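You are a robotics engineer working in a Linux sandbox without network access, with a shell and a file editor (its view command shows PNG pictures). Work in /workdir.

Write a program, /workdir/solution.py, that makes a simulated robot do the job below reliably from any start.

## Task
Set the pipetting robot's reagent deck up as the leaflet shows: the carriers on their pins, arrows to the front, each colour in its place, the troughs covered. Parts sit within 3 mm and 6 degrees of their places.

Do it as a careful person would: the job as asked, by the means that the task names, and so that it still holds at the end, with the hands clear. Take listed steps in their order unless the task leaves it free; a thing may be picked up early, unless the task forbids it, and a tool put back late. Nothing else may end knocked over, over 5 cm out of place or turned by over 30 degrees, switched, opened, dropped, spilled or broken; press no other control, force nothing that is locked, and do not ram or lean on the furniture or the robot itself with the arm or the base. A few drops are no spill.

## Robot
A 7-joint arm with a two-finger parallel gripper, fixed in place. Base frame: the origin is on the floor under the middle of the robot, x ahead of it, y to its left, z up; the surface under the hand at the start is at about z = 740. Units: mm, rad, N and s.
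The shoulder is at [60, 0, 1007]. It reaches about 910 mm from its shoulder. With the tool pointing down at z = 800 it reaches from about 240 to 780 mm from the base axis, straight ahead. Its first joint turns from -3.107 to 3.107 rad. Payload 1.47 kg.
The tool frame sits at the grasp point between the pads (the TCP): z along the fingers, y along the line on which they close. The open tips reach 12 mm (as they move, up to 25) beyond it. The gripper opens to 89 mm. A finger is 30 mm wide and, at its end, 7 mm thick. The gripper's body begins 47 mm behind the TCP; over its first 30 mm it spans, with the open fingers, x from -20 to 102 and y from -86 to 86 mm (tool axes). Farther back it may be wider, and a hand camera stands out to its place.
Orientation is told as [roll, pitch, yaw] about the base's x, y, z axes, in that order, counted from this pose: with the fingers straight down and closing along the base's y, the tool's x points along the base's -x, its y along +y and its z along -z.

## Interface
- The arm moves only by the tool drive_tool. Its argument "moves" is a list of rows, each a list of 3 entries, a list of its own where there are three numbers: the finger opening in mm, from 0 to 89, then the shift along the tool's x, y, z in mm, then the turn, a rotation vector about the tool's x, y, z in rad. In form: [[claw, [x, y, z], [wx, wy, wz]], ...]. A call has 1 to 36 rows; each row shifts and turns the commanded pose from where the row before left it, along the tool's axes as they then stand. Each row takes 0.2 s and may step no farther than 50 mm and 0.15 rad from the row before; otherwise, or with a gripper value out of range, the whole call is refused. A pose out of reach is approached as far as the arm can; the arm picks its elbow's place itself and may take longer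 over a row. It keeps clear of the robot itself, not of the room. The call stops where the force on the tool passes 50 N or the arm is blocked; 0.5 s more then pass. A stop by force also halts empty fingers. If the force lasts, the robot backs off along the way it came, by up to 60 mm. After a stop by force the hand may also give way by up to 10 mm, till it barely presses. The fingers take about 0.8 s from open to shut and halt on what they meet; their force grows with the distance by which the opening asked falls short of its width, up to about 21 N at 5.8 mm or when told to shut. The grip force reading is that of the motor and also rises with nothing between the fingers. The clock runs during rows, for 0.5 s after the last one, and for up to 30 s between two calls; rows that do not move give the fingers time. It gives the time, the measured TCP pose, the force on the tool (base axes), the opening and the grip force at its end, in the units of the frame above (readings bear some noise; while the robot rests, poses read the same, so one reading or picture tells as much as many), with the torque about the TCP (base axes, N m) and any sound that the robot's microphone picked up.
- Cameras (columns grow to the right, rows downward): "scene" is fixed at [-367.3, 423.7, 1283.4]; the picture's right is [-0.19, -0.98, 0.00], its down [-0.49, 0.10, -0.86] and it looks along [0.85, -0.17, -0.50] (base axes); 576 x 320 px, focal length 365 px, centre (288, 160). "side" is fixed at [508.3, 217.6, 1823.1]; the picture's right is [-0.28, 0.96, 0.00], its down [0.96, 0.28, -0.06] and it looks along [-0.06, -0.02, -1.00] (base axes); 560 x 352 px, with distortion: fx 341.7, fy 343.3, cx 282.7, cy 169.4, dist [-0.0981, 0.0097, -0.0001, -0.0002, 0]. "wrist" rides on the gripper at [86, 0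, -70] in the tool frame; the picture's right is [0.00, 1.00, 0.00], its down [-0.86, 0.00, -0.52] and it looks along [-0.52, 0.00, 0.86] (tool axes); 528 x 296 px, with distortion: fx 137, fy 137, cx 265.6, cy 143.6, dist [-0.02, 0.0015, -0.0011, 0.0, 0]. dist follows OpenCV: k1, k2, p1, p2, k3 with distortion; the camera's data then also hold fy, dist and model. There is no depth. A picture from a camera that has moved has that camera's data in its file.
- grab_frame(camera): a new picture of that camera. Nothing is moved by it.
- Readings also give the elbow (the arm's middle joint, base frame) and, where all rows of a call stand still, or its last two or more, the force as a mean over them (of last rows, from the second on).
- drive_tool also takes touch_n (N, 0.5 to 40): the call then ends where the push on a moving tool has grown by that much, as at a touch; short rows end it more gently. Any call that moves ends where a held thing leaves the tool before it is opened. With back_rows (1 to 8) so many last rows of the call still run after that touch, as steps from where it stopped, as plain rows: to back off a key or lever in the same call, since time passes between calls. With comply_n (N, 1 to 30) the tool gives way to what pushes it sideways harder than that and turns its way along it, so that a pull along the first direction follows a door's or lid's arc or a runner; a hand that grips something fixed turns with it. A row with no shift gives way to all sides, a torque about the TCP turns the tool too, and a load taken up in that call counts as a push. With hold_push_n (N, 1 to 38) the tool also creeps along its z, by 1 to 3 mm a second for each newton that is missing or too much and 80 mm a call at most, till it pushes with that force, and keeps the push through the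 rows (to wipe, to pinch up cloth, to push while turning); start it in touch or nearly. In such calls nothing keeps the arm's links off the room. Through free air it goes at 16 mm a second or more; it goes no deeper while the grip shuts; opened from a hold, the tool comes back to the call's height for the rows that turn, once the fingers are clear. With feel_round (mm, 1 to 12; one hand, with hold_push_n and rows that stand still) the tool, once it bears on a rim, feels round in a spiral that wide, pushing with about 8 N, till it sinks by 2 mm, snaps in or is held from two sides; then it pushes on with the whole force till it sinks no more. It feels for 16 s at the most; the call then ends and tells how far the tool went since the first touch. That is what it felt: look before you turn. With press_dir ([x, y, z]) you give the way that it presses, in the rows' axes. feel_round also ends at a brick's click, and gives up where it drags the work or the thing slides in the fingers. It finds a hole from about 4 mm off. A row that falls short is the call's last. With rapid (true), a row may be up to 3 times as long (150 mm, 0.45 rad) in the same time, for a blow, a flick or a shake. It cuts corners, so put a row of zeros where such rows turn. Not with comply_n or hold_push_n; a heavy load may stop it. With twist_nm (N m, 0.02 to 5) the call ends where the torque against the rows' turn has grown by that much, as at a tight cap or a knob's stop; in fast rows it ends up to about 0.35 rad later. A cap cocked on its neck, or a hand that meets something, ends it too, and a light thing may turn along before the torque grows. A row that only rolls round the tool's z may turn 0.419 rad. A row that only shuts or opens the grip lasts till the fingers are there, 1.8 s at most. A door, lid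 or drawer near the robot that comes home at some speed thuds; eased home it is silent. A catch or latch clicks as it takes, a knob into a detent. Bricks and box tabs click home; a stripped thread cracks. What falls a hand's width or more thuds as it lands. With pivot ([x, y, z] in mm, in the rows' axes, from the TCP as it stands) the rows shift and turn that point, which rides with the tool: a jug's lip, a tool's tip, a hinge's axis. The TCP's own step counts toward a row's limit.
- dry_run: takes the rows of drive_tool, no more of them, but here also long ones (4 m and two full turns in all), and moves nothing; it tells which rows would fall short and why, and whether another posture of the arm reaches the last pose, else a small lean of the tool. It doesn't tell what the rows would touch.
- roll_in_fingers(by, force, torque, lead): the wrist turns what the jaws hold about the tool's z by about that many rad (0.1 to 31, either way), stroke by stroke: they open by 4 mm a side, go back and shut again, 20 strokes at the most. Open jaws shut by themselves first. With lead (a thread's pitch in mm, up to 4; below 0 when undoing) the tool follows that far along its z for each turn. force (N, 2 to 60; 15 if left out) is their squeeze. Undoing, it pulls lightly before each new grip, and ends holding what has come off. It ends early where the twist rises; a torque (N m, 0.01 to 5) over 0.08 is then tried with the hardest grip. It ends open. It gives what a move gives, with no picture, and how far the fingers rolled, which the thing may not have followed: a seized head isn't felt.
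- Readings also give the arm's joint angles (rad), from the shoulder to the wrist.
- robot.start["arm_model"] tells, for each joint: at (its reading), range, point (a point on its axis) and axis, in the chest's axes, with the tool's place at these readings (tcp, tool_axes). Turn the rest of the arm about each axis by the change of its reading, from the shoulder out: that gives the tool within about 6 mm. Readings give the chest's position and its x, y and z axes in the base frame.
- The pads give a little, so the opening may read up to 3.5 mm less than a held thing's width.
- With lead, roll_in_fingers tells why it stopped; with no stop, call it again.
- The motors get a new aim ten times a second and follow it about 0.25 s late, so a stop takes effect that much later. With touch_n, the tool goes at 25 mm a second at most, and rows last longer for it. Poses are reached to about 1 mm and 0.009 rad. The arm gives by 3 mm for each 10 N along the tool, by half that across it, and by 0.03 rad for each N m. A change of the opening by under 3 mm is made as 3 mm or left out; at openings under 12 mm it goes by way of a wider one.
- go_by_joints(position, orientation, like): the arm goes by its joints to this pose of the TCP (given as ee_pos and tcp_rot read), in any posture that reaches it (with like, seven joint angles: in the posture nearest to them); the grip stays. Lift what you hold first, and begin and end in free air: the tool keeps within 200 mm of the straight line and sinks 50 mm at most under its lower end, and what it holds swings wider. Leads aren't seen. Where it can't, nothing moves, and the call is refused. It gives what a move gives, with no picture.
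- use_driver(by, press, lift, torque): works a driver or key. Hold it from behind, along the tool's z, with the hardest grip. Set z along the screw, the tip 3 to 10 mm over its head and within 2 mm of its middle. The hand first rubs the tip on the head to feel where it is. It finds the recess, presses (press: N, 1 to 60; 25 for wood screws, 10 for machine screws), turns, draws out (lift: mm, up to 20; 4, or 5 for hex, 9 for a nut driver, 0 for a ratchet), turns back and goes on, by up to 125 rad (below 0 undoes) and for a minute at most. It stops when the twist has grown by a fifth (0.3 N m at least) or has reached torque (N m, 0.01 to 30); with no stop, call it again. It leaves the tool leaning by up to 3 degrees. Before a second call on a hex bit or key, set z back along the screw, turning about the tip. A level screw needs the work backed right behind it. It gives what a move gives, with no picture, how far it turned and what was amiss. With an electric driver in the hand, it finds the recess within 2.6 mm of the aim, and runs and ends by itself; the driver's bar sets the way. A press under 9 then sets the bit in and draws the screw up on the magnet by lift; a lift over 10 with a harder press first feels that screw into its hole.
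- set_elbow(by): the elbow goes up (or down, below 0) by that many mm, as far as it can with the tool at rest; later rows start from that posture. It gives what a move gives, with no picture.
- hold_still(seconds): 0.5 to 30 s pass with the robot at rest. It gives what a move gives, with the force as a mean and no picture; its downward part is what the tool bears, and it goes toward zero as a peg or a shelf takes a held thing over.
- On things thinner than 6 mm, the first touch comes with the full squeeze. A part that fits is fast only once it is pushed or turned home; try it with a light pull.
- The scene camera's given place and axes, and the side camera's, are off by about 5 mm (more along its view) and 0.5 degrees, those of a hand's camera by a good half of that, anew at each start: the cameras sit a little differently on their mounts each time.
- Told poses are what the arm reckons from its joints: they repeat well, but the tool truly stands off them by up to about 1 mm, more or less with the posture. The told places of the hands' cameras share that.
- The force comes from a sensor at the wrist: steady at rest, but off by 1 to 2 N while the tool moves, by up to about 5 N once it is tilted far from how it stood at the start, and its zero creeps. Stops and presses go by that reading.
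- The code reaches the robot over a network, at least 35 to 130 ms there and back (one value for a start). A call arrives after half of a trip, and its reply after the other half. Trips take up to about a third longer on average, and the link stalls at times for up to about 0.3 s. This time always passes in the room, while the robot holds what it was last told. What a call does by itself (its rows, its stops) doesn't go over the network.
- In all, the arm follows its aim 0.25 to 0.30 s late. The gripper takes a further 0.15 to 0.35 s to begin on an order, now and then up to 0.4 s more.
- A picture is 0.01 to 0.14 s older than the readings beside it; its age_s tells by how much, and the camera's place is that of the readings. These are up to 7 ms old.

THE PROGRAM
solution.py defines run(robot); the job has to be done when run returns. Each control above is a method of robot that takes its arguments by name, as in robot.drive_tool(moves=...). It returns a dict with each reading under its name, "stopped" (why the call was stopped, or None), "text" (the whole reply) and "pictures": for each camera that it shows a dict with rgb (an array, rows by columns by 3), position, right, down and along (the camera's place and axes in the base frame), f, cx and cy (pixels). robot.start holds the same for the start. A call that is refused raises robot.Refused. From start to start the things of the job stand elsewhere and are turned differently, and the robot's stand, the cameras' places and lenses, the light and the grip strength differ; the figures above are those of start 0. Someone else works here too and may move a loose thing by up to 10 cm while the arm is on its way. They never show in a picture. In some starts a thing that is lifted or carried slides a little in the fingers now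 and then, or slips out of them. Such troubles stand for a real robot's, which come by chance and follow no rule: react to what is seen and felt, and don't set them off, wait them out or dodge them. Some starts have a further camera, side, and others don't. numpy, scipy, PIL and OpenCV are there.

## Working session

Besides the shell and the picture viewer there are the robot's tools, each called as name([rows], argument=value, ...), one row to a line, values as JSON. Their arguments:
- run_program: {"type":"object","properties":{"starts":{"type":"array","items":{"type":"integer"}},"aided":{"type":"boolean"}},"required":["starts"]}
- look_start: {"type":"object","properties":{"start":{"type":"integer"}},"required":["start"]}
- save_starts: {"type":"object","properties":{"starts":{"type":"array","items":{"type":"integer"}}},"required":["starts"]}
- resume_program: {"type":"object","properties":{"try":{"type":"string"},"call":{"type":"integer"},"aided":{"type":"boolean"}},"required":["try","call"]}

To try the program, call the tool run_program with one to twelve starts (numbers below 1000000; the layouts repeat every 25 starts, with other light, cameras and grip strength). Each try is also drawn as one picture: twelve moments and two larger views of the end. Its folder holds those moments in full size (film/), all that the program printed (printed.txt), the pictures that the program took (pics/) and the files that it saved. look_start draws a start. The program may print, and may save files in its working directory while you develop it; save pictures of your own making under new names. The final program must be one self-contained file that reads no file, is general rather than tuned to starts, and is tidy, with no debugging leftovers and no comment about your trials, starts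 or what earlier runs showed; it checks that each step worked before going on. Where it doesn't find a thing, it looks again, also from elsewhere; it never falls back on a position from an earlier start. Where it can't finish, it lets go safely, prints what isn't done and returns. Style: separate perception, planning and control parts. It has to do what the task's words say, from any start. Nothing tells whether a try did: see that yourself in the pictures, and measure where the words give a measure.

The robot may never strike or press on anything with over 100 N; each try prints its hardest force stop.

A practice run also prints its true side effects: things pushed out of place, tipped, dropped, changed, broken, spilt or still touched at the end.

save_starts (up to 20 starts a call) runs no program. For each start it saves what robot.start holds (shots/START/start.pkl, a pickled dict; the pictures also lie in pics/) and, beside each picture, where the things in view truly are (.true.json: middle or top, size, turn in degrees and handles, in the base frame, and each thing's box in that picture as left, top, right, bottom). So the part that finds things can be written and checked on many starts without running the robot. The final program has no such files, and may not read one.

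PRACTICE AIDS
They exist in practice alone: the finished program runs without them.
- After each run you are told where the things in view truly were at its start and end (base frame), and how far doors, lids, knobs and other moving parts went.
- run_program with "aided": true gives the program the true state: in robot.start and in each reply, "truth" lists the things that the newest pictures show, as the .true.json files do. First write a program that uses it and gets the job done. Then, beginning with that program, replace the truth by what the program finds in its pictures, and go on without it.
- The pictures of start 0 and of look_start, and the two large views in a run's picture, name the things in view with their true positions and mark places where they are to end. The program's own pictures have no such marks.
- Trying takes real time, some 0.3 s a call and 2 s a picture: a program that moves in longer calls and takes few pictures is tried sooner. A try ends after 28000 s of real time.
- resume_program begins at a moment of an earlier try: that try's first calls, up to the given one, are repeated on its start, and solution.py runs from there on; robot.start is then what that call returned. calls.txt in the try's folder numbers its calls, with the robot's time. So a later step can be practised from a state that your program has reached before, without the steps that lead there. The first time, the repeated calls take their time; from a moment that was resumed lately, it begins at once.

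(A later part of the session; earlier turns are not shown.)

View /workdir/v/g0.png

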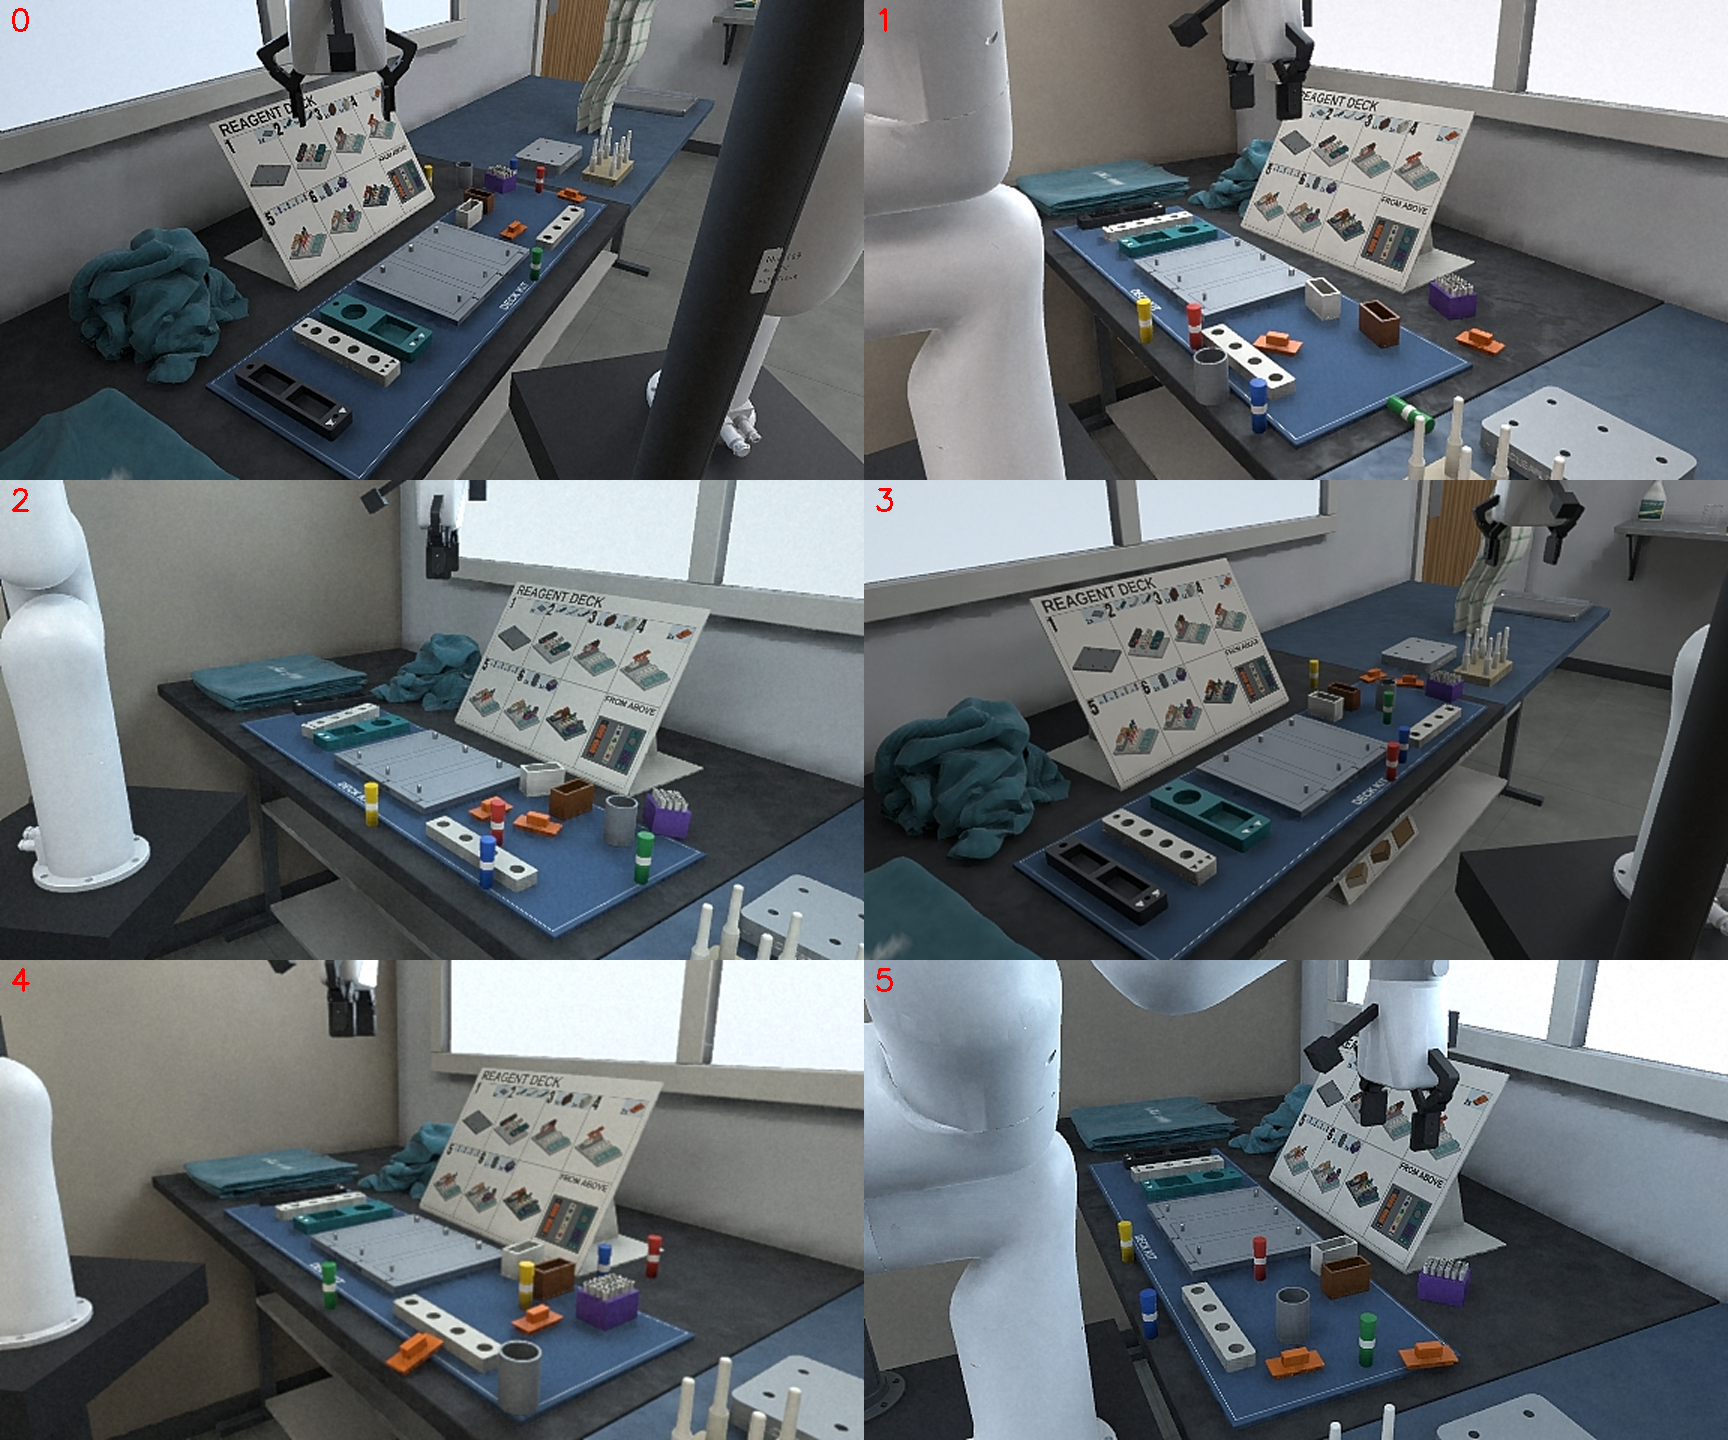

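View /workdir/v/g1.png

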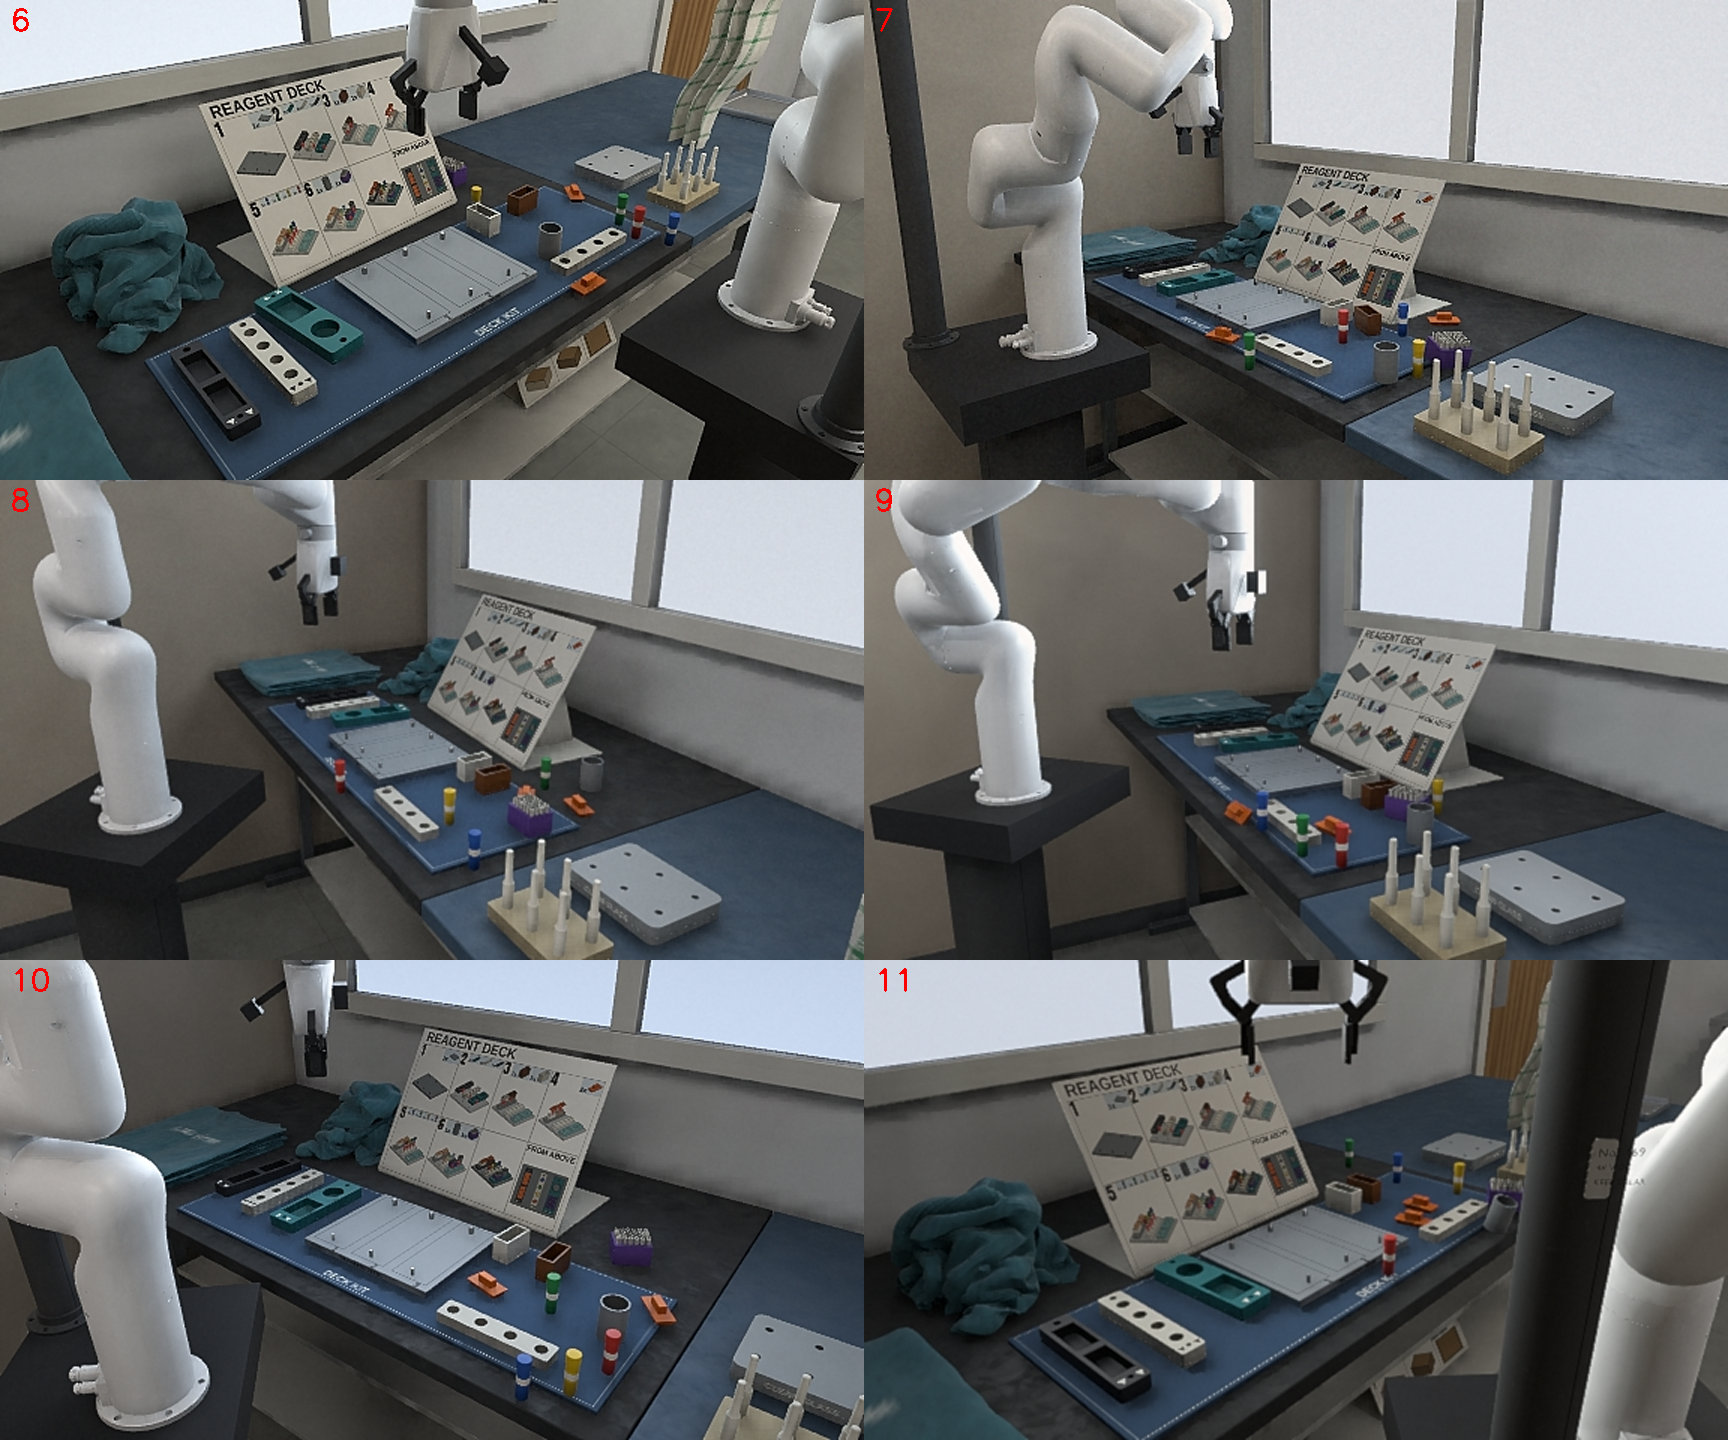

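```bash
cd /workdir; cat > tab.py <<'E'
import json,glob,numpy as np,pickle
for s in range(25):
    T={}
    things=[]
    for f in glob.glob(f'shots/{s}/pics/*.true.json'):
        for t in json.load(open(f))['things']:
            k=(t['name'],tuple(t['centre']))
            if k not in T: T[k]=t
    d=pickle.load(open(f'shots/{s}/start.pkl','rb'))
    dp=[t for t in T.values() if t['name']=='deck plate'][0]
    a=np.radians(dp['yaw']);R=np.array([[np.cos(a),-np.sin(a)],[np.sin(a),np.cos(a)]])
    c=np.array(dp['centre'][:2])
    loc=lambda p:np.round((np.array(p[:2])-c)@R).astype(int).tolist()
    print(f'== {s} deck',dp['centre'],dp['yaw'],'robot@',loc([60,0]),'ee',d['ee_pos'],d['tcp_rot'],list(d['pictures']), 'chest',d['chest position'])
    o=[]
    for t in sorted(T.values(),key=lambda t:t['name']):
        if t['name'] in('deck plate','teal lab t-shirt'):continue
        o.append(f"{t['name'].split()[-1] if 'carrier' not in t['name'] else t['name'][:4]+'C'}{loc(t['centre'])}z{t['foot_top_z'][0]:.0f} y{(t['yaw']-dp['yaw']+180)%360-180:.0f}"+(f" TILT{t['tilt']}" if t['tilt'] else ''))
    print('   ','; '.join(o))
E
python3 tab.py
```

```text
== 0 deck [421.0, 251.0, 761.0] -45.0 robot@ [-78, -433] ee [262.4, 407.8, 1091.1] [0.0, 0.0, 0.0] ['scene', 'wrist', 'side'] chest [-0.1, 0.1, 1006.9]
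    board[0, -16]z740 y0; vial[387, 1]z748 y13; vial[272, 224]z740 y-3; vial[59, -140]z748 y108; vial[418, 81]z740 y-143; rack[358, 83]z748 y165; trough[173, 57]z748 y-90; trough[235, 69]z748 y0; tip C[-198, 0]z748 y0; trouC[-365, 0]z748 y0; lid[388, -74]z748 y173; lid[180, -40]z748 y85; cup[339, 168]z740 y-107; vialC[-263, 1]z748 y0
== 1 deck [475.0, 380.0, 761.0] -90.0 robot@ [380, -415] ee [417.8, 159.2, 1059.1] [0.0, -0.002, 0.002] ['scene', 'wrist', 'side'] chest [0.2, -0.1, 1007.0]
    board[0, -15]z740 y0; peg[540, -66]z746 y0; vial[174, -139]z748 y53; vial[107, -178]z740 y84; vial[439, -20]z736 y-93 TILT89; vial[359, -161]z740 y-106; rack[282, 222]z740 y73; trough[188, 56]z748 y-103; trough[292, 69]z748 y78; tip C[-198, 0]z748 y0; trouC[-381, -17]z748 y177; lid[380, 167]z740 y-78; lid[242, -58]z748 y-56; cup[275, -171]z740 y-38; vialC[-287, 0]z748 y0
== 2 deck [421.0, 322.0, 761.0] -45.0 robot@ [-28, -483] ee [451.2, 252.9, 1074.6] [-0.002, 0.0, 0.005] ['scene', 'wrist', 'side'] chest [-0.0, 0.1, 1007.0]
    board[0, -16]z740 y0; leaflet[35, 286]z740 y-2; vial[240, -72]z748 y140; vial[88, -161]z740 y121; vial[400, 1]z748 y98; vial[302, -145]z748 y-177; rack[337, 140]z740 y46 TILT9; trough[163, 87]z748 y-24; trough[235, 69]z748 y0; tip C[-198, 0]z748 y0; trouC[-389, 48]z748 y-11; lid[175, -23]z748 y0; lid[244, -5]z748 y-67; cup[325, 59]z748 y-13; vialC[-280, 4]z748 y14
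== 3 deck [409.0, 384.0, 761.0] -46.0 robot@ [34, -518] ee [461.7, 32.3, 1052.0] [-0.001, 0.0, -0.002] ['scene', 'wrist', 'side'] chest [-0.1, 0.0, 1007.0]
    peg[544, -90]z746 y1; peg[543, -42]z746 y1; vial[46, -140]z748 y134; vial[297, 183]z740 y-171; vial[220, -34]z748 y-26; vial[106, -126]z748 y-42; rack[400, -61]z748 y175; trough[176, 70]z748 y0; trough[236, 70]z748 y0; tip C[-198, 1]z748 y0; trouC[-364, 1]z748 y0; lid[410, 21]z748 y28; lid[394, 97]z748 y75; cup[276, 3]z748 y6; vialC[-286, 1]z748 y0
== 4 deck [456.0, 286.0, 761.0] -45.0 robot@ [-78, -482] ee [409.9, 205.1, 1082.6] [0.002, 0.0, 0.002] ['scene', 'wrist', 'side'] chest [0.0, -0.0, 1007.0]
    board[-1, -15]z740 y0; leaflet[1, 257]z740 y-2; vial[266, 240]z740 y-68; vial[249, 11]z748 y52; vial[90, -173]z740 y115; vial[249, 156]z740 y-113; rack[325, 70]z748 y0; trough[163, 88]z748 y-173; trough[235, 71]z748 y0; tip C[-198, 0]z748 y0; trouC[-381, 4]z748 y167; lid[293, -11]z748 y3; lid[267, -163]z739 y-173 TILT13; cup[391, -134]z748 y110; vialC[-287, 0]z748 y0
== 5 deck [375.0, 380.0, 761.0] -90.0 robot@ [380, -315] ee [457.8, 69.7, 987.6] [0.0, 0.0, 0.0] ['scene', 'wrist', 'side'] chest [-0.2, 0.0, 1007.1]
    peg[540, -66]z746 y0; peg[540, -114]z746 y0; vial[159, -17]z748 y119; vial[17, -163]z740 y-97; vial[380, 14]z748 y-131; vial[219, -180]z740 y-160; rack[287, 187]z740 y-49; trough[177, 85]z748 y6; trough[235, 70]z748 y0; tip C[-198, 0]z748 y0; trouC[-365, 0]z748 y0; lid[406, 76]z748 y-14; lid[357, -60]z748 y173; cup[299, -35]z748 y-66; vialC[-287, 0]z748 y0
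== 6 deck [425.0, 330.0, 761.0] -90.0 robot@ [330, -365] ee [437.3, 306.6, 1007.5] [0.0, 0.0, 0.0] ['scene', 'wrist', 'side'] chest [0.0, 0.1, 1007.1]
    board[0, -15]z740 y0; leaflet[9, 269]z740 y5; vial[356, -129]z748 y34; vial[214, 128]z740 y-19; vial[377, -81]z748 y-118; vial[393, -174]z740 y29; rack[285, 278]z740 y7; trough[175, 70]z748 y0; trough[287, 75]z748 y93; tip C[-212, 34]z748 y-172; trouC[-365, 0]z748 y0; lid[408, 44]z748 y-40; lid[174, -162]z740 y-90 TILT3; cup[193, -66]z748 y66; vialC[-287, 0]z748 y0
== 7 deck [425.0, -70.0, 761.0] -90.0 robot@ [-70, -365] ee [399.9, 67.4, 1057.2] [0.0, 0.0, 0.0] ['scene', 'wrist', 'side'] chest [0.0, -0.0, 1006.9]
    board[0, -15]z740 y0; leaflet[29, 245]z740 y0; vial[256, 5]z748 y62; vial[419, 5]z740 y-25; vial[223, -173]z740 y-125; vial[302, 109]z748 y-8; rack[424, 76]z740 y156 TILT11; trough[175, 70]z748 y0; trough[243, 81]z748 y-112; tip C[-198, 0]z748 y0; trouC[-365, 0]z748 y0; lid[110, -145]z748 y110; lid[300, 234]z740 y141; cup[404, -53]z748 y96; vialC[-287, 0]z748 y0
== 8 deck [385.0, 357.0, 761.0] -45.0 robot@ [23, -482] ee [197.8, 433.5, 1002.4] [0.0, 0.0, 0.0] ['scene', 'wrist', 'side'] chest [-0.2, 0.0, 1007.0]
    board[1, -15]z740 y0; leaflet[-22, 282]z740 y-3; vial[98, -161]z740 y-113; vial[305, -59]z748 y170; vial[264, 163]z740 y-124; vial[421, -86]z740 y132; rack[376, 44]z748 y88; trough[175, 71]z748 y0; trough[235, 70]z748 y0; tip C[-203, 32]z748 y173; trouC[-365, 0]z748 y0; lid[358, 161]z740 y77; lid[299, 95]z748 y-129; cup[301, 238]z740 y57; vialC[-287, 0]z748 y0
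== 9 deck [491.0, 251.0, 761.0] -45.0 robot@ [-127, -482] ee [443.4, 132.2, 1019.5] [0.0, 0.0, 0.002] ['scene', 'wrist', 'side'] chest [-0.2, 0.2, 1007.0]
    board[1, -15]z740 y0; leaflet[-6, 274]z740 y3; vial[407, -103]z748 y112; vial[289, 149]z740 y-126; vial[356, -136]z748 y54; vial[242, -148]z748 y-95; rack[298, 81]z748 y-63; trough[175, 71]z748 y0; trough[235, 70]z748 y0; tip C[-210, 36]z748 y-8; trouC[-371, 27]z748 y-7; lid[170, -163]z737 y98 TILT44; lid[303, -59]z748 y100; cup[387, 40]z748 y-71; vialC[-286, 1]z748 y0
== 10 deck [385.0, 286.0, 761.0] -45.0 robot@ [-28, -432] ee [265.6, 419.5, 1021.7] [0.0, 0.0, 0.0] ['scene', 'wrist', 'side'] chest [-0.1, 0.1, 1007.1]
    board[0, -14]z740 y0; leaflet[-19, 286]z740 y-3; vial[392, -79]z748 y22; vial[371, -141]z748 y-46; vial[278, -15]z748 y-162; vial[326, -173]z740 y-14; rack[305, 195]z740 y-59; trough[157, 79]z748 y-6; trough[235, 71]z748 y0; tip C[-198, 0]z748 y0; trouC[-379, 18]z748 y-6; lid[398, 70]z748 y42; lid[178, -23]z748 y-105; cup[366, -13]z748 y-174; vialC[-287, 0]z748 y0
== 11 deck [456.0, 286.0, 761.0] -45.0 robot@ [-78, -482] ee [234.9, 306.7, 1090.7] [0.0, 0.0, 0.0] ['scene', 'wrist', 'side'] chest [0.1, 0.1, 1007.0]
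    board[-1, -15]z740 y0; vial[32, -128]z748 y-140; vial[373, -43]z748 y49; vial[375, 216]z740 y5; vial[347, 74]z748 y-65; rack[373, -136]z748 y30; trough[175, 70]z748 y0; trough[235, 71]z748 y0; tip C[-170, 25]z748 y3; trouC[-365, 0]z748 y0; lid[200, -59]z748 y-168; lid[265, -32]z748 y3; cup[286, -170]z739 y168 TILT15; vialC[-287, 0]z748 y0
== 12 deck [491.0, 322.0, 761.0] -45.0 robot@ [-77, -532] ee [444.3, -130.1, 997.8] [0.0, 0.0, 0.0] ['scene', 'wrist', 'side'] chest [0.1, -0.2, 1007.0]
    peg[541, -114]z746 y0; peg[541, -66]z746 y0; vial[400, 100]z748 y17; vial[140, -143]z748 y-121; vial[401, 29]z748 y88; vial[353, -179]z740 y158; rack[337, 144]z740 y39 TILT8; trough[176, 70]z748 y0; trough[258, 70]z748 y159; tip C[-198, 0]z748 y0; trouC[-390, 21]z748 y174; lid[5, -156]z739 y-180 TILT17; lid[322, -22]z748 y-121; cup[430, -55]z738 y35 TILT15; vialC[-286, 1]z748 y0
== 13 deck [425.0, -170.0, 761.0] -90.0 robot@ [-170, -365] ee [160.2, -410.4, 992.5] [0.0, 0.0, 0.0] ['scene', 'wrist', 'side'] chest [0.1, 0.0, 1006.9]
    peg[540, -114]z746 y0; peg[540, -66]z746 y0; vial[404, 76]z748 y-34; vial[93, -171]z740 y-84; vial[404, -114]z748 y58; vial[248, -178]z740 y58; rack[370, 175]z740 y154; trough[175, 70]z748 y0; trough[286, 72]z748 y179; tip C[-191, 39]z748 y2; trouC[-365, 0]z748 y0; lid[201, -23]z748 y68; lid[280, -7]z748 y-51; cup[379, -54]z748 y3; vialC[-287, 0]z748 y0
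== 14 deck [491.0, 180.0, 761.0] -45.0 robot@ [-177, -432] ee [441.0, -155.0, 1041.4] [0.002, 0.0, 0.0] ['scene', 'wrist', 'side'] chest [-0.0, 0.1, 1007.3]
    board[0, -14]z740 y0; vial[182, -81]z748 y32; vial[403, 24]z748 y-1; vial[343, -50]z748 y-175; vial[154, -181]z740 y-29; rack[284, 177]z740 y-96; trough[175, 71]z748 y0; trough[235, 71]z748 y0; tip C[-194, 28]z748 y167; trouC[-365, 0]z748 y0; lid[280, -24]z748 y-150; lid[66, -146]z748 y-116; cup[357, -94]z748 y-180; vialC[-286, 1]z748 y0
== 15 deck [456.0, 216.0, 761.0] -45.0 robot@ [-127, -433] ee [428.6, -174.1, 1052.5] [0.0, 0.0, -0.002] ['scene', 'wrist', 'side'] chest [-0.2, 0.1, 1007.0]
    peg[540, -115]z746 y0; vial[241, 220]z740 y1; vial[228, 167]z740 y-56; vial[29, -136]z748 y-161; vial[285, -177]z740 y-109; rack[407, -16]z748 y-67; trough[175, 69]z748 y0; trough[308, 86]z748 y77; tip C[-198, 0]z748 y0; trouC[-394, 49]z748 y-171; lid[400, 64]z748 y60; lid[309, 165]z740 y102; cup[292, -67]z748 y-66; vialC[-287, 0]z748 y0
== 16 deck [491.0, 251.0, 761.0] -45.0 robot@ [-127, -482] ee [427.0, -194.0, 1005.9] [0.0, 0.0, 0.0] ['scene', 'wrist', 'side'] chest [0.2, 0.1, 1007.1]
    peg[540, -113]z746 y0; vial[92, -174]z740 y-89; vial[375, 182]z740 y-34; vial[339, -148]z748 y43; vial[329, -69]z748 y15; rack[408, -22]z748 y93; trough[175, 71]z748 y0; trough[235, 70]z748 y0; tip C[-198, 0]z748 y0; trouC[-365, 0]z748 y0; lid[263, -27]z748 y-131; lid[420, -91]z738 y-43 TILT16; cup[430, 85]z738 y-72 TILT15; vialC[-286, 1]z748 y0
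== 17 deck [421.0, 392.0, 761.0] -45.0 robot@ [22, -532] ee [461.2, 38.1, 1071.9] [0.0, -0.002, 0.0] ['scene', 'wrist', 'side'] chest [-0.1, -0.1, 1007.0]
    peg[540, -114]z746 y0; peg[540, -66]z746 y0; vial[-89, -175]z740 y-110; vial[155, -86]z748 y-139; vial[236, -27]z748 y-54; vial[76, -158]z740 y-179; rack[296, 256]z740 y69; trough[175, 70]z748 y0; trough[279, 71]z748 y26; tip C[-198, 0]z748 y0; trouC[-444, 6]z740 y-7 TILT180; lid[351, 77]z748 y35; lid[368, -23]z748 y-132; cup[271, -170]z738 y-74 TILT15; vialC[-296, 44]z748 y170
== 18 deck [425.0, -170.0, 761.0] -90.0 robot@ [-170, -365] ee [399.6, -330.2, 1076.7] [0.0, 0.0, 0.002] ['scene', 'wrist', 'side'] chest [-0.1, 0.0, 1006.9]
    board[0, -15]z740 y0; leaflet[31, 254]z740 y-6; vial[142, -169]z740 y-78; vial[160, -9]z748 y9; vial[328, -147]z748 y125; vial[346, 64]z748 y-29; rack[368, 187]z740 y-177; trough[175, 70]z748 y0; trough[235, 70]z748 y0; tip C[-198, 0]z748 y0; trouC[-365, 0]z748 y0; lid[417, 62]z738 y-69 TILT16; lid[423, -45]z739 y-92 TILT13; cup[402, -141]z748 y-162; vialC[-287, 0]z748 y0
== 19 deck [421.0, 322.0, 761.0] -45.0 robot@ [-28, -483] ee [450.9, 286.5, 1015.4] [-0.004, 0.0, 0.0] ['scene', 'wrist', 'side'] chest [-0.1, -0.0, 1007.0]
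    board[0, -16]z740 y0; leaflet[21, 271]z740 y-9; vial[295, 81]z748 y-126; vial[252, 18]z748 y2; vial[287, 11]z748 y-64; vial[406, -85]z748 y-79; rack[384, 76]z748 y-137; trough[175, 81]z748 y-105; trough[235, 69]z748 y0; tip C[-198, 0]z748 y0; trouC[-365, 0]z748 y0; lid[197, -57]z748 y29; lid[332, 179]z740 y-132; cup[313, -173]z738 y-145 TILT14; vialC[-287, 0]z748 y0
== 20 deck [491.0, 180.0, 761.0] -45.0 robot@ [-177, -432] ee [368.7, 386.6, 1098.0] [-0.002, -0.002, 0.0] ['scene', 'wrist', 'side'] chest [-0.0, -0.1, 1007.1]
    leaflet[21, 261]z740 y-2; vial[74, -175]z740 y122; vial[374, -22]z748 y-141; vial[367, -128]z748 y-46; vial[420, -100]z740 y9; rack[352, 109]z748 y-5; trough[175, 71]z748 y0; trough[235, 71]z748 y0; tip C[-198, 0]z748 y0; trouC[-365, 0]z748 y0; lid[150, -157]z738 y-50 TILT17; lid[265, -49]z748 y57; cup[175, -40]z748 y41; vialC[-287, 0]z748 y0
== 21 deck [425.0, -120.0, 761.0] -90.0 robot@ [-120, -365] ee [359.4, -291.4, 1091.7] [0.0, -0.001, 0.0] ['scene', 'wrist', 'side'] chest [0.0, 0.2, 1007.1]
    board[0, -15]z740 y0; vial[217, -16]z748 y-25; vial[358, -159]z740 y119; vial[439, -21]z738 y-90 TILT89; vial[119, -173]z740 y-72; rack[383, 91]z748 y6; trough[175, 70]z748 y0; trough[235, 70]z748 y0; tip C[-198, 0]z748 y0; trouC[-392, 38]z748 y-154; lid[265, -55]z748 y165; lid[300, 138]z737 y-110 TILT35; cup[361, -27]z748 y-75; vialC[-287, 0]z748 y0
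== 22 deck [425.0, -70.0, 761.0] -90.0 robot@ [-70, -365] ee [454.8, -88.6, 1011.2] [0.0, -0.002, 0.002] ['scene', 'wrist', 'side'] chest [0.2, 0.2, 1007.1]
    board[0, -15]z740 y0; leaflet[15, 261]z740 y-3; vial[365, -102]z748 y164; vial[116, -174]z740 y47; vial[272, -142]z748 y80; vial[75, -173]z740 y-151; rack[298, 215]z740 y-58; trough[175, 70]z748 y0; trough[312, 78]z748 y6; tip C[-198, 0]z748 y0; trouC[-365, 0]z748 y0; lid[396, 27]z748 y-89; lid[260, -46]z748 y59; cup[400, 106]z748 y-161; vialC[-287, 0]z748 y0
== 23 deck [425.0, 230.0, 761.0] -90.0 robot@ [230, -365] ee [477.8, 86.7, 998.8] [0.0, 0.0, 0.0] ['scene', 'wrist', 'side'] chest [-0.0, -0.0, 1006.9]
    board[0, -15]z740 y0; leaflet[12, 266]z740 y9; vial[282, -175]z740 y56; vial[-106, -180]z740 y-177; vial[403, -144]z748 y-20; vial[98, -175]z740 y124; rack[286, 261]z740 y127; trough[153, 65]z748 y-176; trough[235, 70]z748 y0; tip C[-198, 0]z748 y0; trouC[-406, 46]z748 y-178; lid[408, -48]z748 y-29; lid[235, -23]z748 y0; cup[161, -168]z737 y55 TILT16; vialC[-287, 0]z748 y0
== 24 deck [456.0, 216.0, 761.0] -45.0 robot@ [-127, -433] ee [255.1, 428.9, 1049.8] [0.0, 0.0, 0.0] ['scene', 'wrist', 'side'] chest [-0.1, -0.0, 1007.1]
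    board[0, -16]z740 y0; vial[259, -76]z748 y15; vial[274, 69]z748 y22; vial[375, 117]z748 y35; vial[332, 54]z748 y53; rack[419, 69]z740 y-87 TILT15; trough[175, 69]z748 y0; trough[226, 61]z748 y21; tip C[-198, 0]z748 y0; trouC[-382, -13]z748 y27; lid[175, -23]z748 y0; lid[122, -146]z748 y-127; cup[359, -119]z748 y0; vialC[-287, 0]z748 y0
```

look_start(start=1)

```text
time_s: 0.0
ee_pos: [417.8, 159.2, 1059.1]
tcp_rot: [0.0, -0.002, 0.002]
force: [0.0, 0.0, 0.0]
wrist_torque: [0.0, 0.0, 0.0]
gripper_width: 88.9
finger_force: 0.0
joint angles: [1.461, -0.489, -0.829, 2.066, -0.358, 1.428, -2.396]
elbow: [86.7, -109.9, 1282.0]
chest position: [0.2, -0.1, 1007.0]
chest axes: [[1.0, 0.0004, 0.0], [-0.0004, 1.0, 0.0], [0.0, 0.0, 1.0]]
pictures: runs/003_start1/pics/000_scene.png, runs/003_start1/pics/000_wrist.png, runs/003_start1/pics/000_side.png
```

View /workdir/runs/003_start1/pics/000_scene.png

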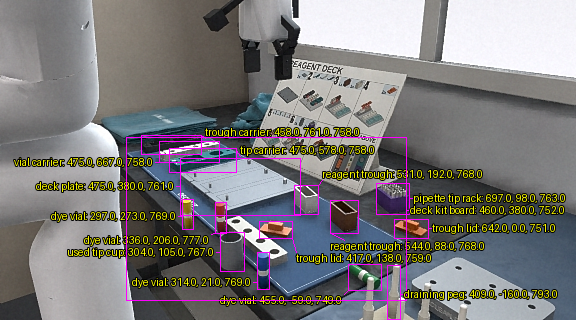

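```bash
cd /workdir; python3 -c "
import cv2,numpy as np,os
for g in range(2):
    ims=[]
    for s in [[17,21,9,12],[18,16,23,7]][g]:
        im=cv2.imread(f'shots/{s}/pics/000_scene.png')
        im=cv2.resize(im,(1008,560),interpolation=cv2.INTER_CUBIC)
        cv2.putText(im,str(s),(10,30),0,1,(0,0,255),2)
        ims.append(im)
    cv2.imwrite(f'v/g{g}.png',np.vstack([np.hstack(ims[i:i+2]) for i in (0,2)]))
"; grep -h -o '"name": "[^"]*"' shots/*/pics/*.true.json | sort | uniq -c; python3 -c "
import json
for s in (2,17,1):
  for t in json.load(open(f'/workdir/shots/{s}/pics/000_scene.true.json'))['things']:
    if 'leaf' in t['name'] or t.get('tilt') or 'peg' in t['name']: print(s,t)
"
```

```text
     51 "name": "deck kit board"
     36 "name": "deck leaflet"
     75 "name": "deck plate"
     39 "name": "draining peg"
    300 "name": "dye vial"
     75 "name": "pipette tip rack"
    150 "name": "reagent trough"
      9 "name": "teal lab t-shirt"
     75 "name": "tip carrier"
     75 "name": "trough carrier"
    150 "name": "trough lid"
     75 "name": "used tip cup"
     75 "name": "vial carrier"
2 {'name': 'pipette tip rack', 'centre': [758.0, 183.0, 768.0], 'size': [44.0, 58.0, 46.0], 'yaw': 1.0, 'tilt': 9, 'foot_top_z': [740.0, 796.0], 'box': [428, 206, 461, 239]}
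2 {'name': 'deck leaflet', 'centre': [648.0, 499.0, 873.0], 'size': [420.0, 193.0, 265.0], 'yaw': -47.0, 'tilt': 0, 'foot_top_z': [740.0, 1005.0], 'box': [303, 68, 474, 211]}
17 {'name': 'trough carrier', 'centre': [111.0, 710.0, 750.0], 'size': [40.0, 174.0, 20.0], 'yaw': -52.0, 'tilt': 180, 'foot_top_z': [740.0, 760.0], 'box': [221, 151, 276, 161]}
17 {'name': 'used tip cup', 'centre': [492.0, 80.0, 771.0], 'size': [38.0, 38.0, 54.0], 'yaw': -119.0, 'tilt': 15, 'foot_top_z': [738.0, 803.0], 'box': [188, 235, 222, 278]}
17 {'name': 'draining peg', 'centre': [722.0, -70.0, 793.0], 'size': [14.0, 14.0, 94.0], 'yaw': -45.0, 'tilt': 0, 'foot_top_z': [746.0, 840.0], 'box': [274, 309, 282, 320]}
17 {'name': 'draining peg', 'centre': [756.0, -36.0, 793.0], 'size': [14.0, 14.0, 94.0], 'yaw': -45.0, 'tilt': 0, 'foot_top_z': [746.0, 840.0], 'box': [321, 302, 330, 320]}
1 {'name': 'dye vial', 'centre': [455.0, -59.0, 749.0], 'size': [18.0, 18.0, 59.0], 'yaw': 177.0, 'tilt': 89, 'foot_top_z': [736.0, 761.0], 'box': [348, 264, 381, 290]}
1 {'name': 'draining peg', 'centre': [409.0, -160.0, 793.0], 'size': [14.0, 14.0, 94.0], 'yaw': -90.0, 'tilt': 0, 'foot_top_z': [746.0, 840.0], 'box': [387, 265, 400, 319]}
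```

View /workdir/v/g0.png

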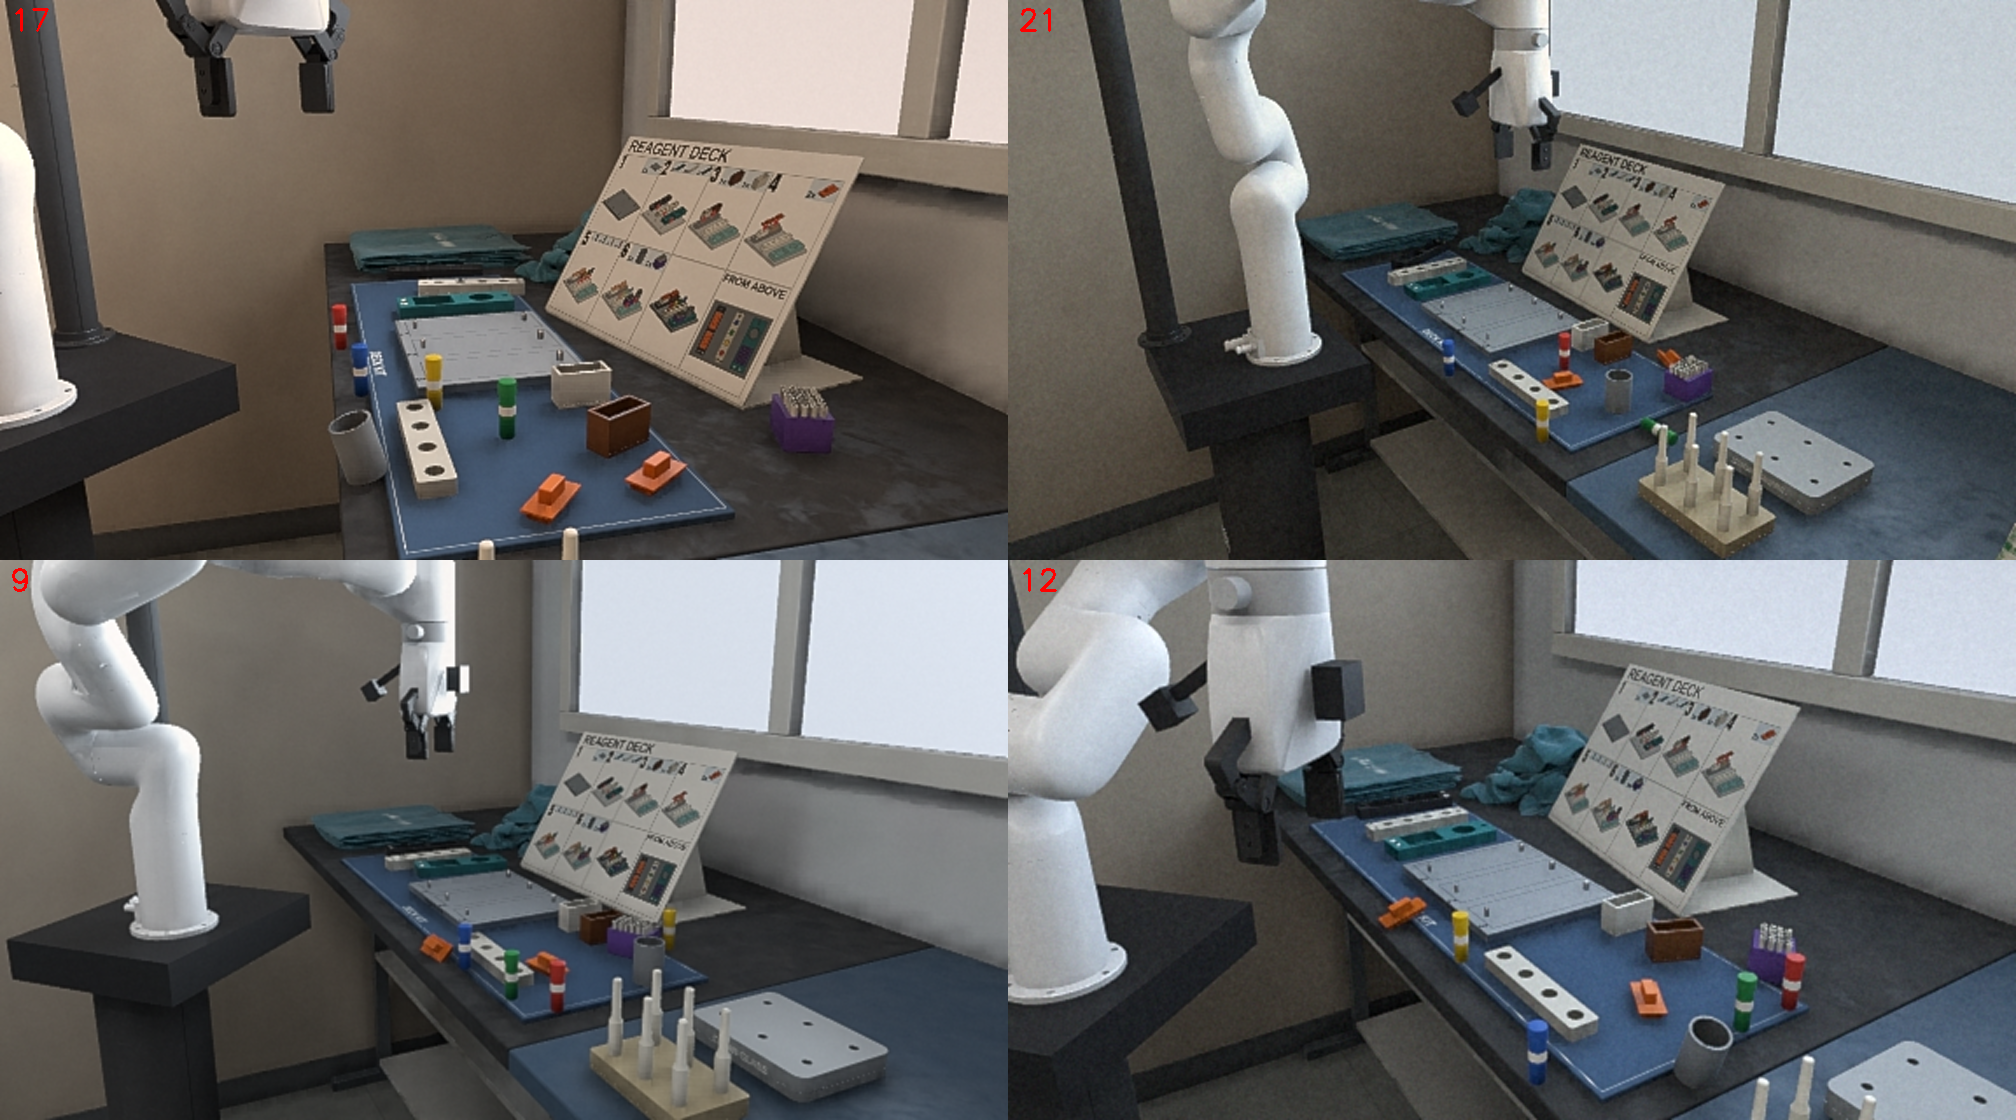

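```bash
cd /workdir; cat > exlib.py <<'E'
import numpy as np, pickle, time
from scipy.spatial.transform import Rotation as Rot
R0=np.diag([-1.,1,-1])
def rz(a): return Rot.from_euler('z',a).as_matrix()
def Rof(rpy): return Rot.from_euler('xyz',rpy).as_matrix()@R0
class Arm:
    def __init__(s,robot):
        s.r=robot; s.last=robot.start; s.claw=89.; s.log=[]
    @property
    def p(s): return np.array(s.last['ee_pos'],float)
    @property
    def R(s): return Rof(s.last['tcp_rot'])
    def rows(s,p,R,step=45,turn=.14,p0=None,Rs=None):
        p0=s.p if p0 is None else p0; Rs=s.R if Rs is None else Rs
        w=Rot.from_matrix(Rs.T@R).as_rotvec()
        n=max(1,int(np.ceil(max(np.linalg.norm(p-p0)/step,np.linalg.norm(w)/turn))))
        out=[];Rc=Rs
        for i in range(n):
            out.append([s.claw,(Rc.T@(p-p0)/n).tolist(),(w/n).tolist()]); Rc=Rc@Rot.from_rotvec(w/n).as_matrix()
        return out
    def go(s,p,R,step=45,**k):
        p=np.array(p,float)
        rows=s.rows(p,R,step)
        for i in range(0,len(rows),36):
            s.last=s.r.drive_tool(moves=rows[i:i+36],**k)
        print('go',np.round(p,1),'err',np.round(s.p-p,1),np.round(Rot.from_matrix(s.R@R.T).as_rotvec(),3),s.last['stopped'],s.last['joint angles'],s.last['time_s'],list(s.last.get('pictures',{})))
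    def snap(s,cam='wrist',tag=''):
        r=s.r.grab_frame(camera=cam)
        s.log.append(dict(tag=tag,pic=dict(r['pictures'][cam]),p=s.p,R=s.R,truth=r.get('truth')))
        return r
    def save(s,n='log.pkl'): pickle.dump(s.log,open(n,'wb'))
E
cat exlib.py > solution.py; cat >> solution.py <<'E'
def run(robot):
    a=Arm(robot)
    T=robot.start['truth']
    print(type(T)); print(T)
    things=T['things'] if isinstance(T,dict) else T
    d=[t for t in things if t['name']=='deck plate'][0]
    c=np.array([*d['centre'][:2],0]);D=rz(np.radians(d['yaw']))
    W=lambda x,y,z:c+D@np.array([x,y,z],float)
    fw=np.radians(d['yaw'])+np.pi/2
    def Rt(yaw,pitch=0): return rz(fw+yaw)@Rot.from_euler('y',pitch).as_matrix()@R0
    a.go(W(0,-50,1000),Rt(-.3))
    print(a.last['text']); print(a.last.keys())
    r=a.snap();print(r['text'],r.keys())
    a.go(W(0,60,950),Rt(0,-.3));a.snap()
    a.go(W(130,130,880),Rt(0,-.4));a.snap()
    a.go(W(130,170,850),Rt(0,-.3));a.snap()
    a.go(W(-130,170,850),Rt(0,-.3));a.snap()
    a.go(W(0,200,940),Rt(0,-.3));a.snap()
    a.go(W(0,0,850),Rt(0,0));a.snap()
    a.go(W(-260,0,850),Rt(0,0));a.snap()
    a.go(W(260,0,870),Rt(0,0));a.snap()
    a.save()
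E
```

```text
(no output)
```

run_program(starts=[2], aided=true)

```text
start 2: the program ran to its end; ended at 16 s after 18 calls; force stops 0; side effects: none; picture: runs/004_start2/film.png
truly, at the start (base frame, mm): deck plate middle [421.0, 322.0, 761.0], turned -45.0 degrees; trough carrier middle [180.0, 631.0, 758.0], turned -56.0 degrees; vial carrier middle [226.0, 523.0, 758.0], turned -31.0 degrees; tip carrier middle [281.0, 462.0, 758.0], turned -45.0 degrees; reagent trough middle [598.0, 268.0, 768.0], turned -69.0 degrees; trough lid middle [528.0, 182.0, 759.0], turned -45.0 degrees; reagent trough middle [636.0, 205.0, 768.0], turned -45.0 degrees; trough lid middle [590.0, 146.0, 759.0], turned -112.0 degrees; dye vial middle [540.0, 101.0, 777.0], turned 95.0 degrees; dye vial middle [370.0, 146.0, 769.0], turned 76.0 degrees; dye vial middle [705.0, 40.0, 777.0], turned 53.0 degrees; dye vial middle [532.0, 6.0, 777.0], turned 138.0 degrees; pipette tip rack middle [758.0, 183.0, 768.0], turned 1.0 degrees; used tip cup middle [692.0, 134.0, 775.0], turned -58.0 degrees; deck kit board middle [410.0, 311.0, 752.0], turned -45.0 degrees; deck leaflet middle [648.0, 499.0, 873.0], turned -47.0 degrees
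truly, at the end (base frame, mm): deck plate middle [421.0, 322.0, 761.0], turned -45.0 degrees; trough carrier middle [180.0, 631.0, 758.0], turned -56.0 degrees; vial carrier middle [226.0, 523.0, 758.0], turned -31.0 degrees; tip carrier middle [281.0, 462.0, 758.0], turned -45.0 degrees; reagent trough middle [598.0, 268.0, 768.0], turned -69.0 degrees; trough lid middle [528.0, 182.0, 759.0], turned -45.0 degrees; reagent trough middle [636.0, 205.0, 768.0], turned -45.0 degrees; trough lid middle [590.0, 146.0, 759.0], turned -112.0 degrees; dye vial middle [540.0, 101.0, 777.0], turned 95.0 degrees; dye vial middle [370.0, 146.0, 769.0], turned 76.0 degrees; dye vial middle [705.0, 40.0, 777.0], turned 53.0 degrees; dye vial middle [532.0, 6.0, 777.0], turned 138.0 degrees; pipette tip rack middle [758.0, 183.0, 768.0], turned 1.0 degrees; used tip cup middle [692.0, 134.0, 775.0], turned -58.0 degrees; deck kit board middle [410.0, 311.0, 752.0], turned -45.0 degrees; draining peg middle [756.0, -107.0, 793.0], turned -45.0 degrees
{'name': 'pipette tip rack', 'centre': [758.0, 183.0, 768.0], 'size': [44.0, 58.0, 46.0], 'yaw': 1.0, 'tilt': 9, 'foot_top_z': [740.0, 796.0]}, {'name': 'used tip cup', 'centre': [692.0, 134.0, 775.0], 'size': [38.0, 38.0, 54.0], 'yaw': -58.0, 'tilt': 0, 'foot_top_z': [748.0, 802.0]}, {'name': 'deck kit board', 'centre': [410.0, 311.0, 752.0], 'size': [820.0, 270.0, 24.0], 'yaw': -45.0, 'tilt': 0, 'foot_top_z': [740.0, 764.0]}, {'name': 'deck leaflet', 'centre': [648.0, 499.0, 873.0], 'size': [420.0, 193.0, 265.0], 'yaw': -47.0, 'tilt': 0, 'foot_top_z': [740.0, 1005.0]}]
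go [ 385.6  286.6 1000. ] err [-0.4 -0.3  0.4] [ 0.001 -0.002 -0.   ] None [0.646, -0.141, 0.073, 2.098, 0.01, 1.183, -2.913] 1.4 []
time_s: 1.4
ee_pos: [385.2, 286.3, 1000.4]
tcp_rot: [0.0, -0.002, 0.485]
force: [0.1, -0.2, 0.4]
wrist_torque: [0.03, 0.02, 0.0]
gripper_width: 88.9
finger_force: 0.0
joint angles: [0.646, -0.141, 0.073, 2.098, 0.01, 1.183, -2.913]
elbow: [66.0, 8.9, 1304.1]
joints allow a turn about the tool's z of: [5.934, -0.175]
chest position: [-0.1, 0.1, 1007.0]
chest axes: [[1.0, 0.0, 0.0001], [0.0, 1.0, 0.0], [-0.0001, 0.0, 1.0]]
dict_keys(['stopped', 'text', 'time_s', 'ee_pos', 'tcp_rot', 'force', 'wrist_torque', 'gripper_width', 'finger_force', 'joint angles', 'elbow', "joints allow a turn about the tool's z of", 'chest position', 'chest axes', 'truth', 'pictures'])
taken dict_keys(['stopped', 'text', 'taken', 'truth', 'pictures'])
go [463.4 364.4 950. ] err [-0.2  0.6 -1. ] [-0.005  0.002  0.001] None [2.527, -0.787, -1.531, 2.028, -1.005, 1.031, -2.543] 4.5 []
go [604.8 322.  880. ] err [0.5 0.8 1. ] [0.005 0.004 0.002] None [2.609, -0.997, -1.819, 1.806, -1.194, 0.859, -2.74] 6.0 []
go [633.1 350.3 850. ] err [ 0.8 -0.6  0.1] [-0.001 -0.006  0.   ] None [2.833, -1.089, -1.916, 1.548, -1.166, 0.99, -2.805] 7.1 []
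go [449.3 534.1 850. ] err [ 39.5 -39.3  -0.1] [ 0.002  0.002 -0.01 ] None [3.06, -1.353, -1.606, 1.621, -1.562, 1.307, -2.353] 8.8 []
go [562.4 463.4 940. ] err [ 0.1 -0.   0.8] [0.001 0.001 0.   ] None [3.06, -1.26, -1.52, 1.386, -1.426, 1.415, -2.597] 10.1 []
go [421. 322. 850.] err [ 0.7 -0.5 -0.3] [ 0.003 -0.007 -0.   ] None [2.618, -1.307, -1.477, 2.051, -1.3, 1.529, -2.393] 11.8 []
go [237.2 505.8 850. ] err [ 53.4 -52.9  -0.2] [-0.004 -0.004  0.002] None [3.063, -1.196, -1.564, 1.951, -1.222, 1.445, -2.077] 13.5 []
go [604.8 138.2 870. ] err [-0.2 -1.7 -2.3] [ 0.004  0.006 -0.001] None [2.374, -1.271, -1.541, 1.698, -1.262, 1.562, -2.993] 16.1 []
```

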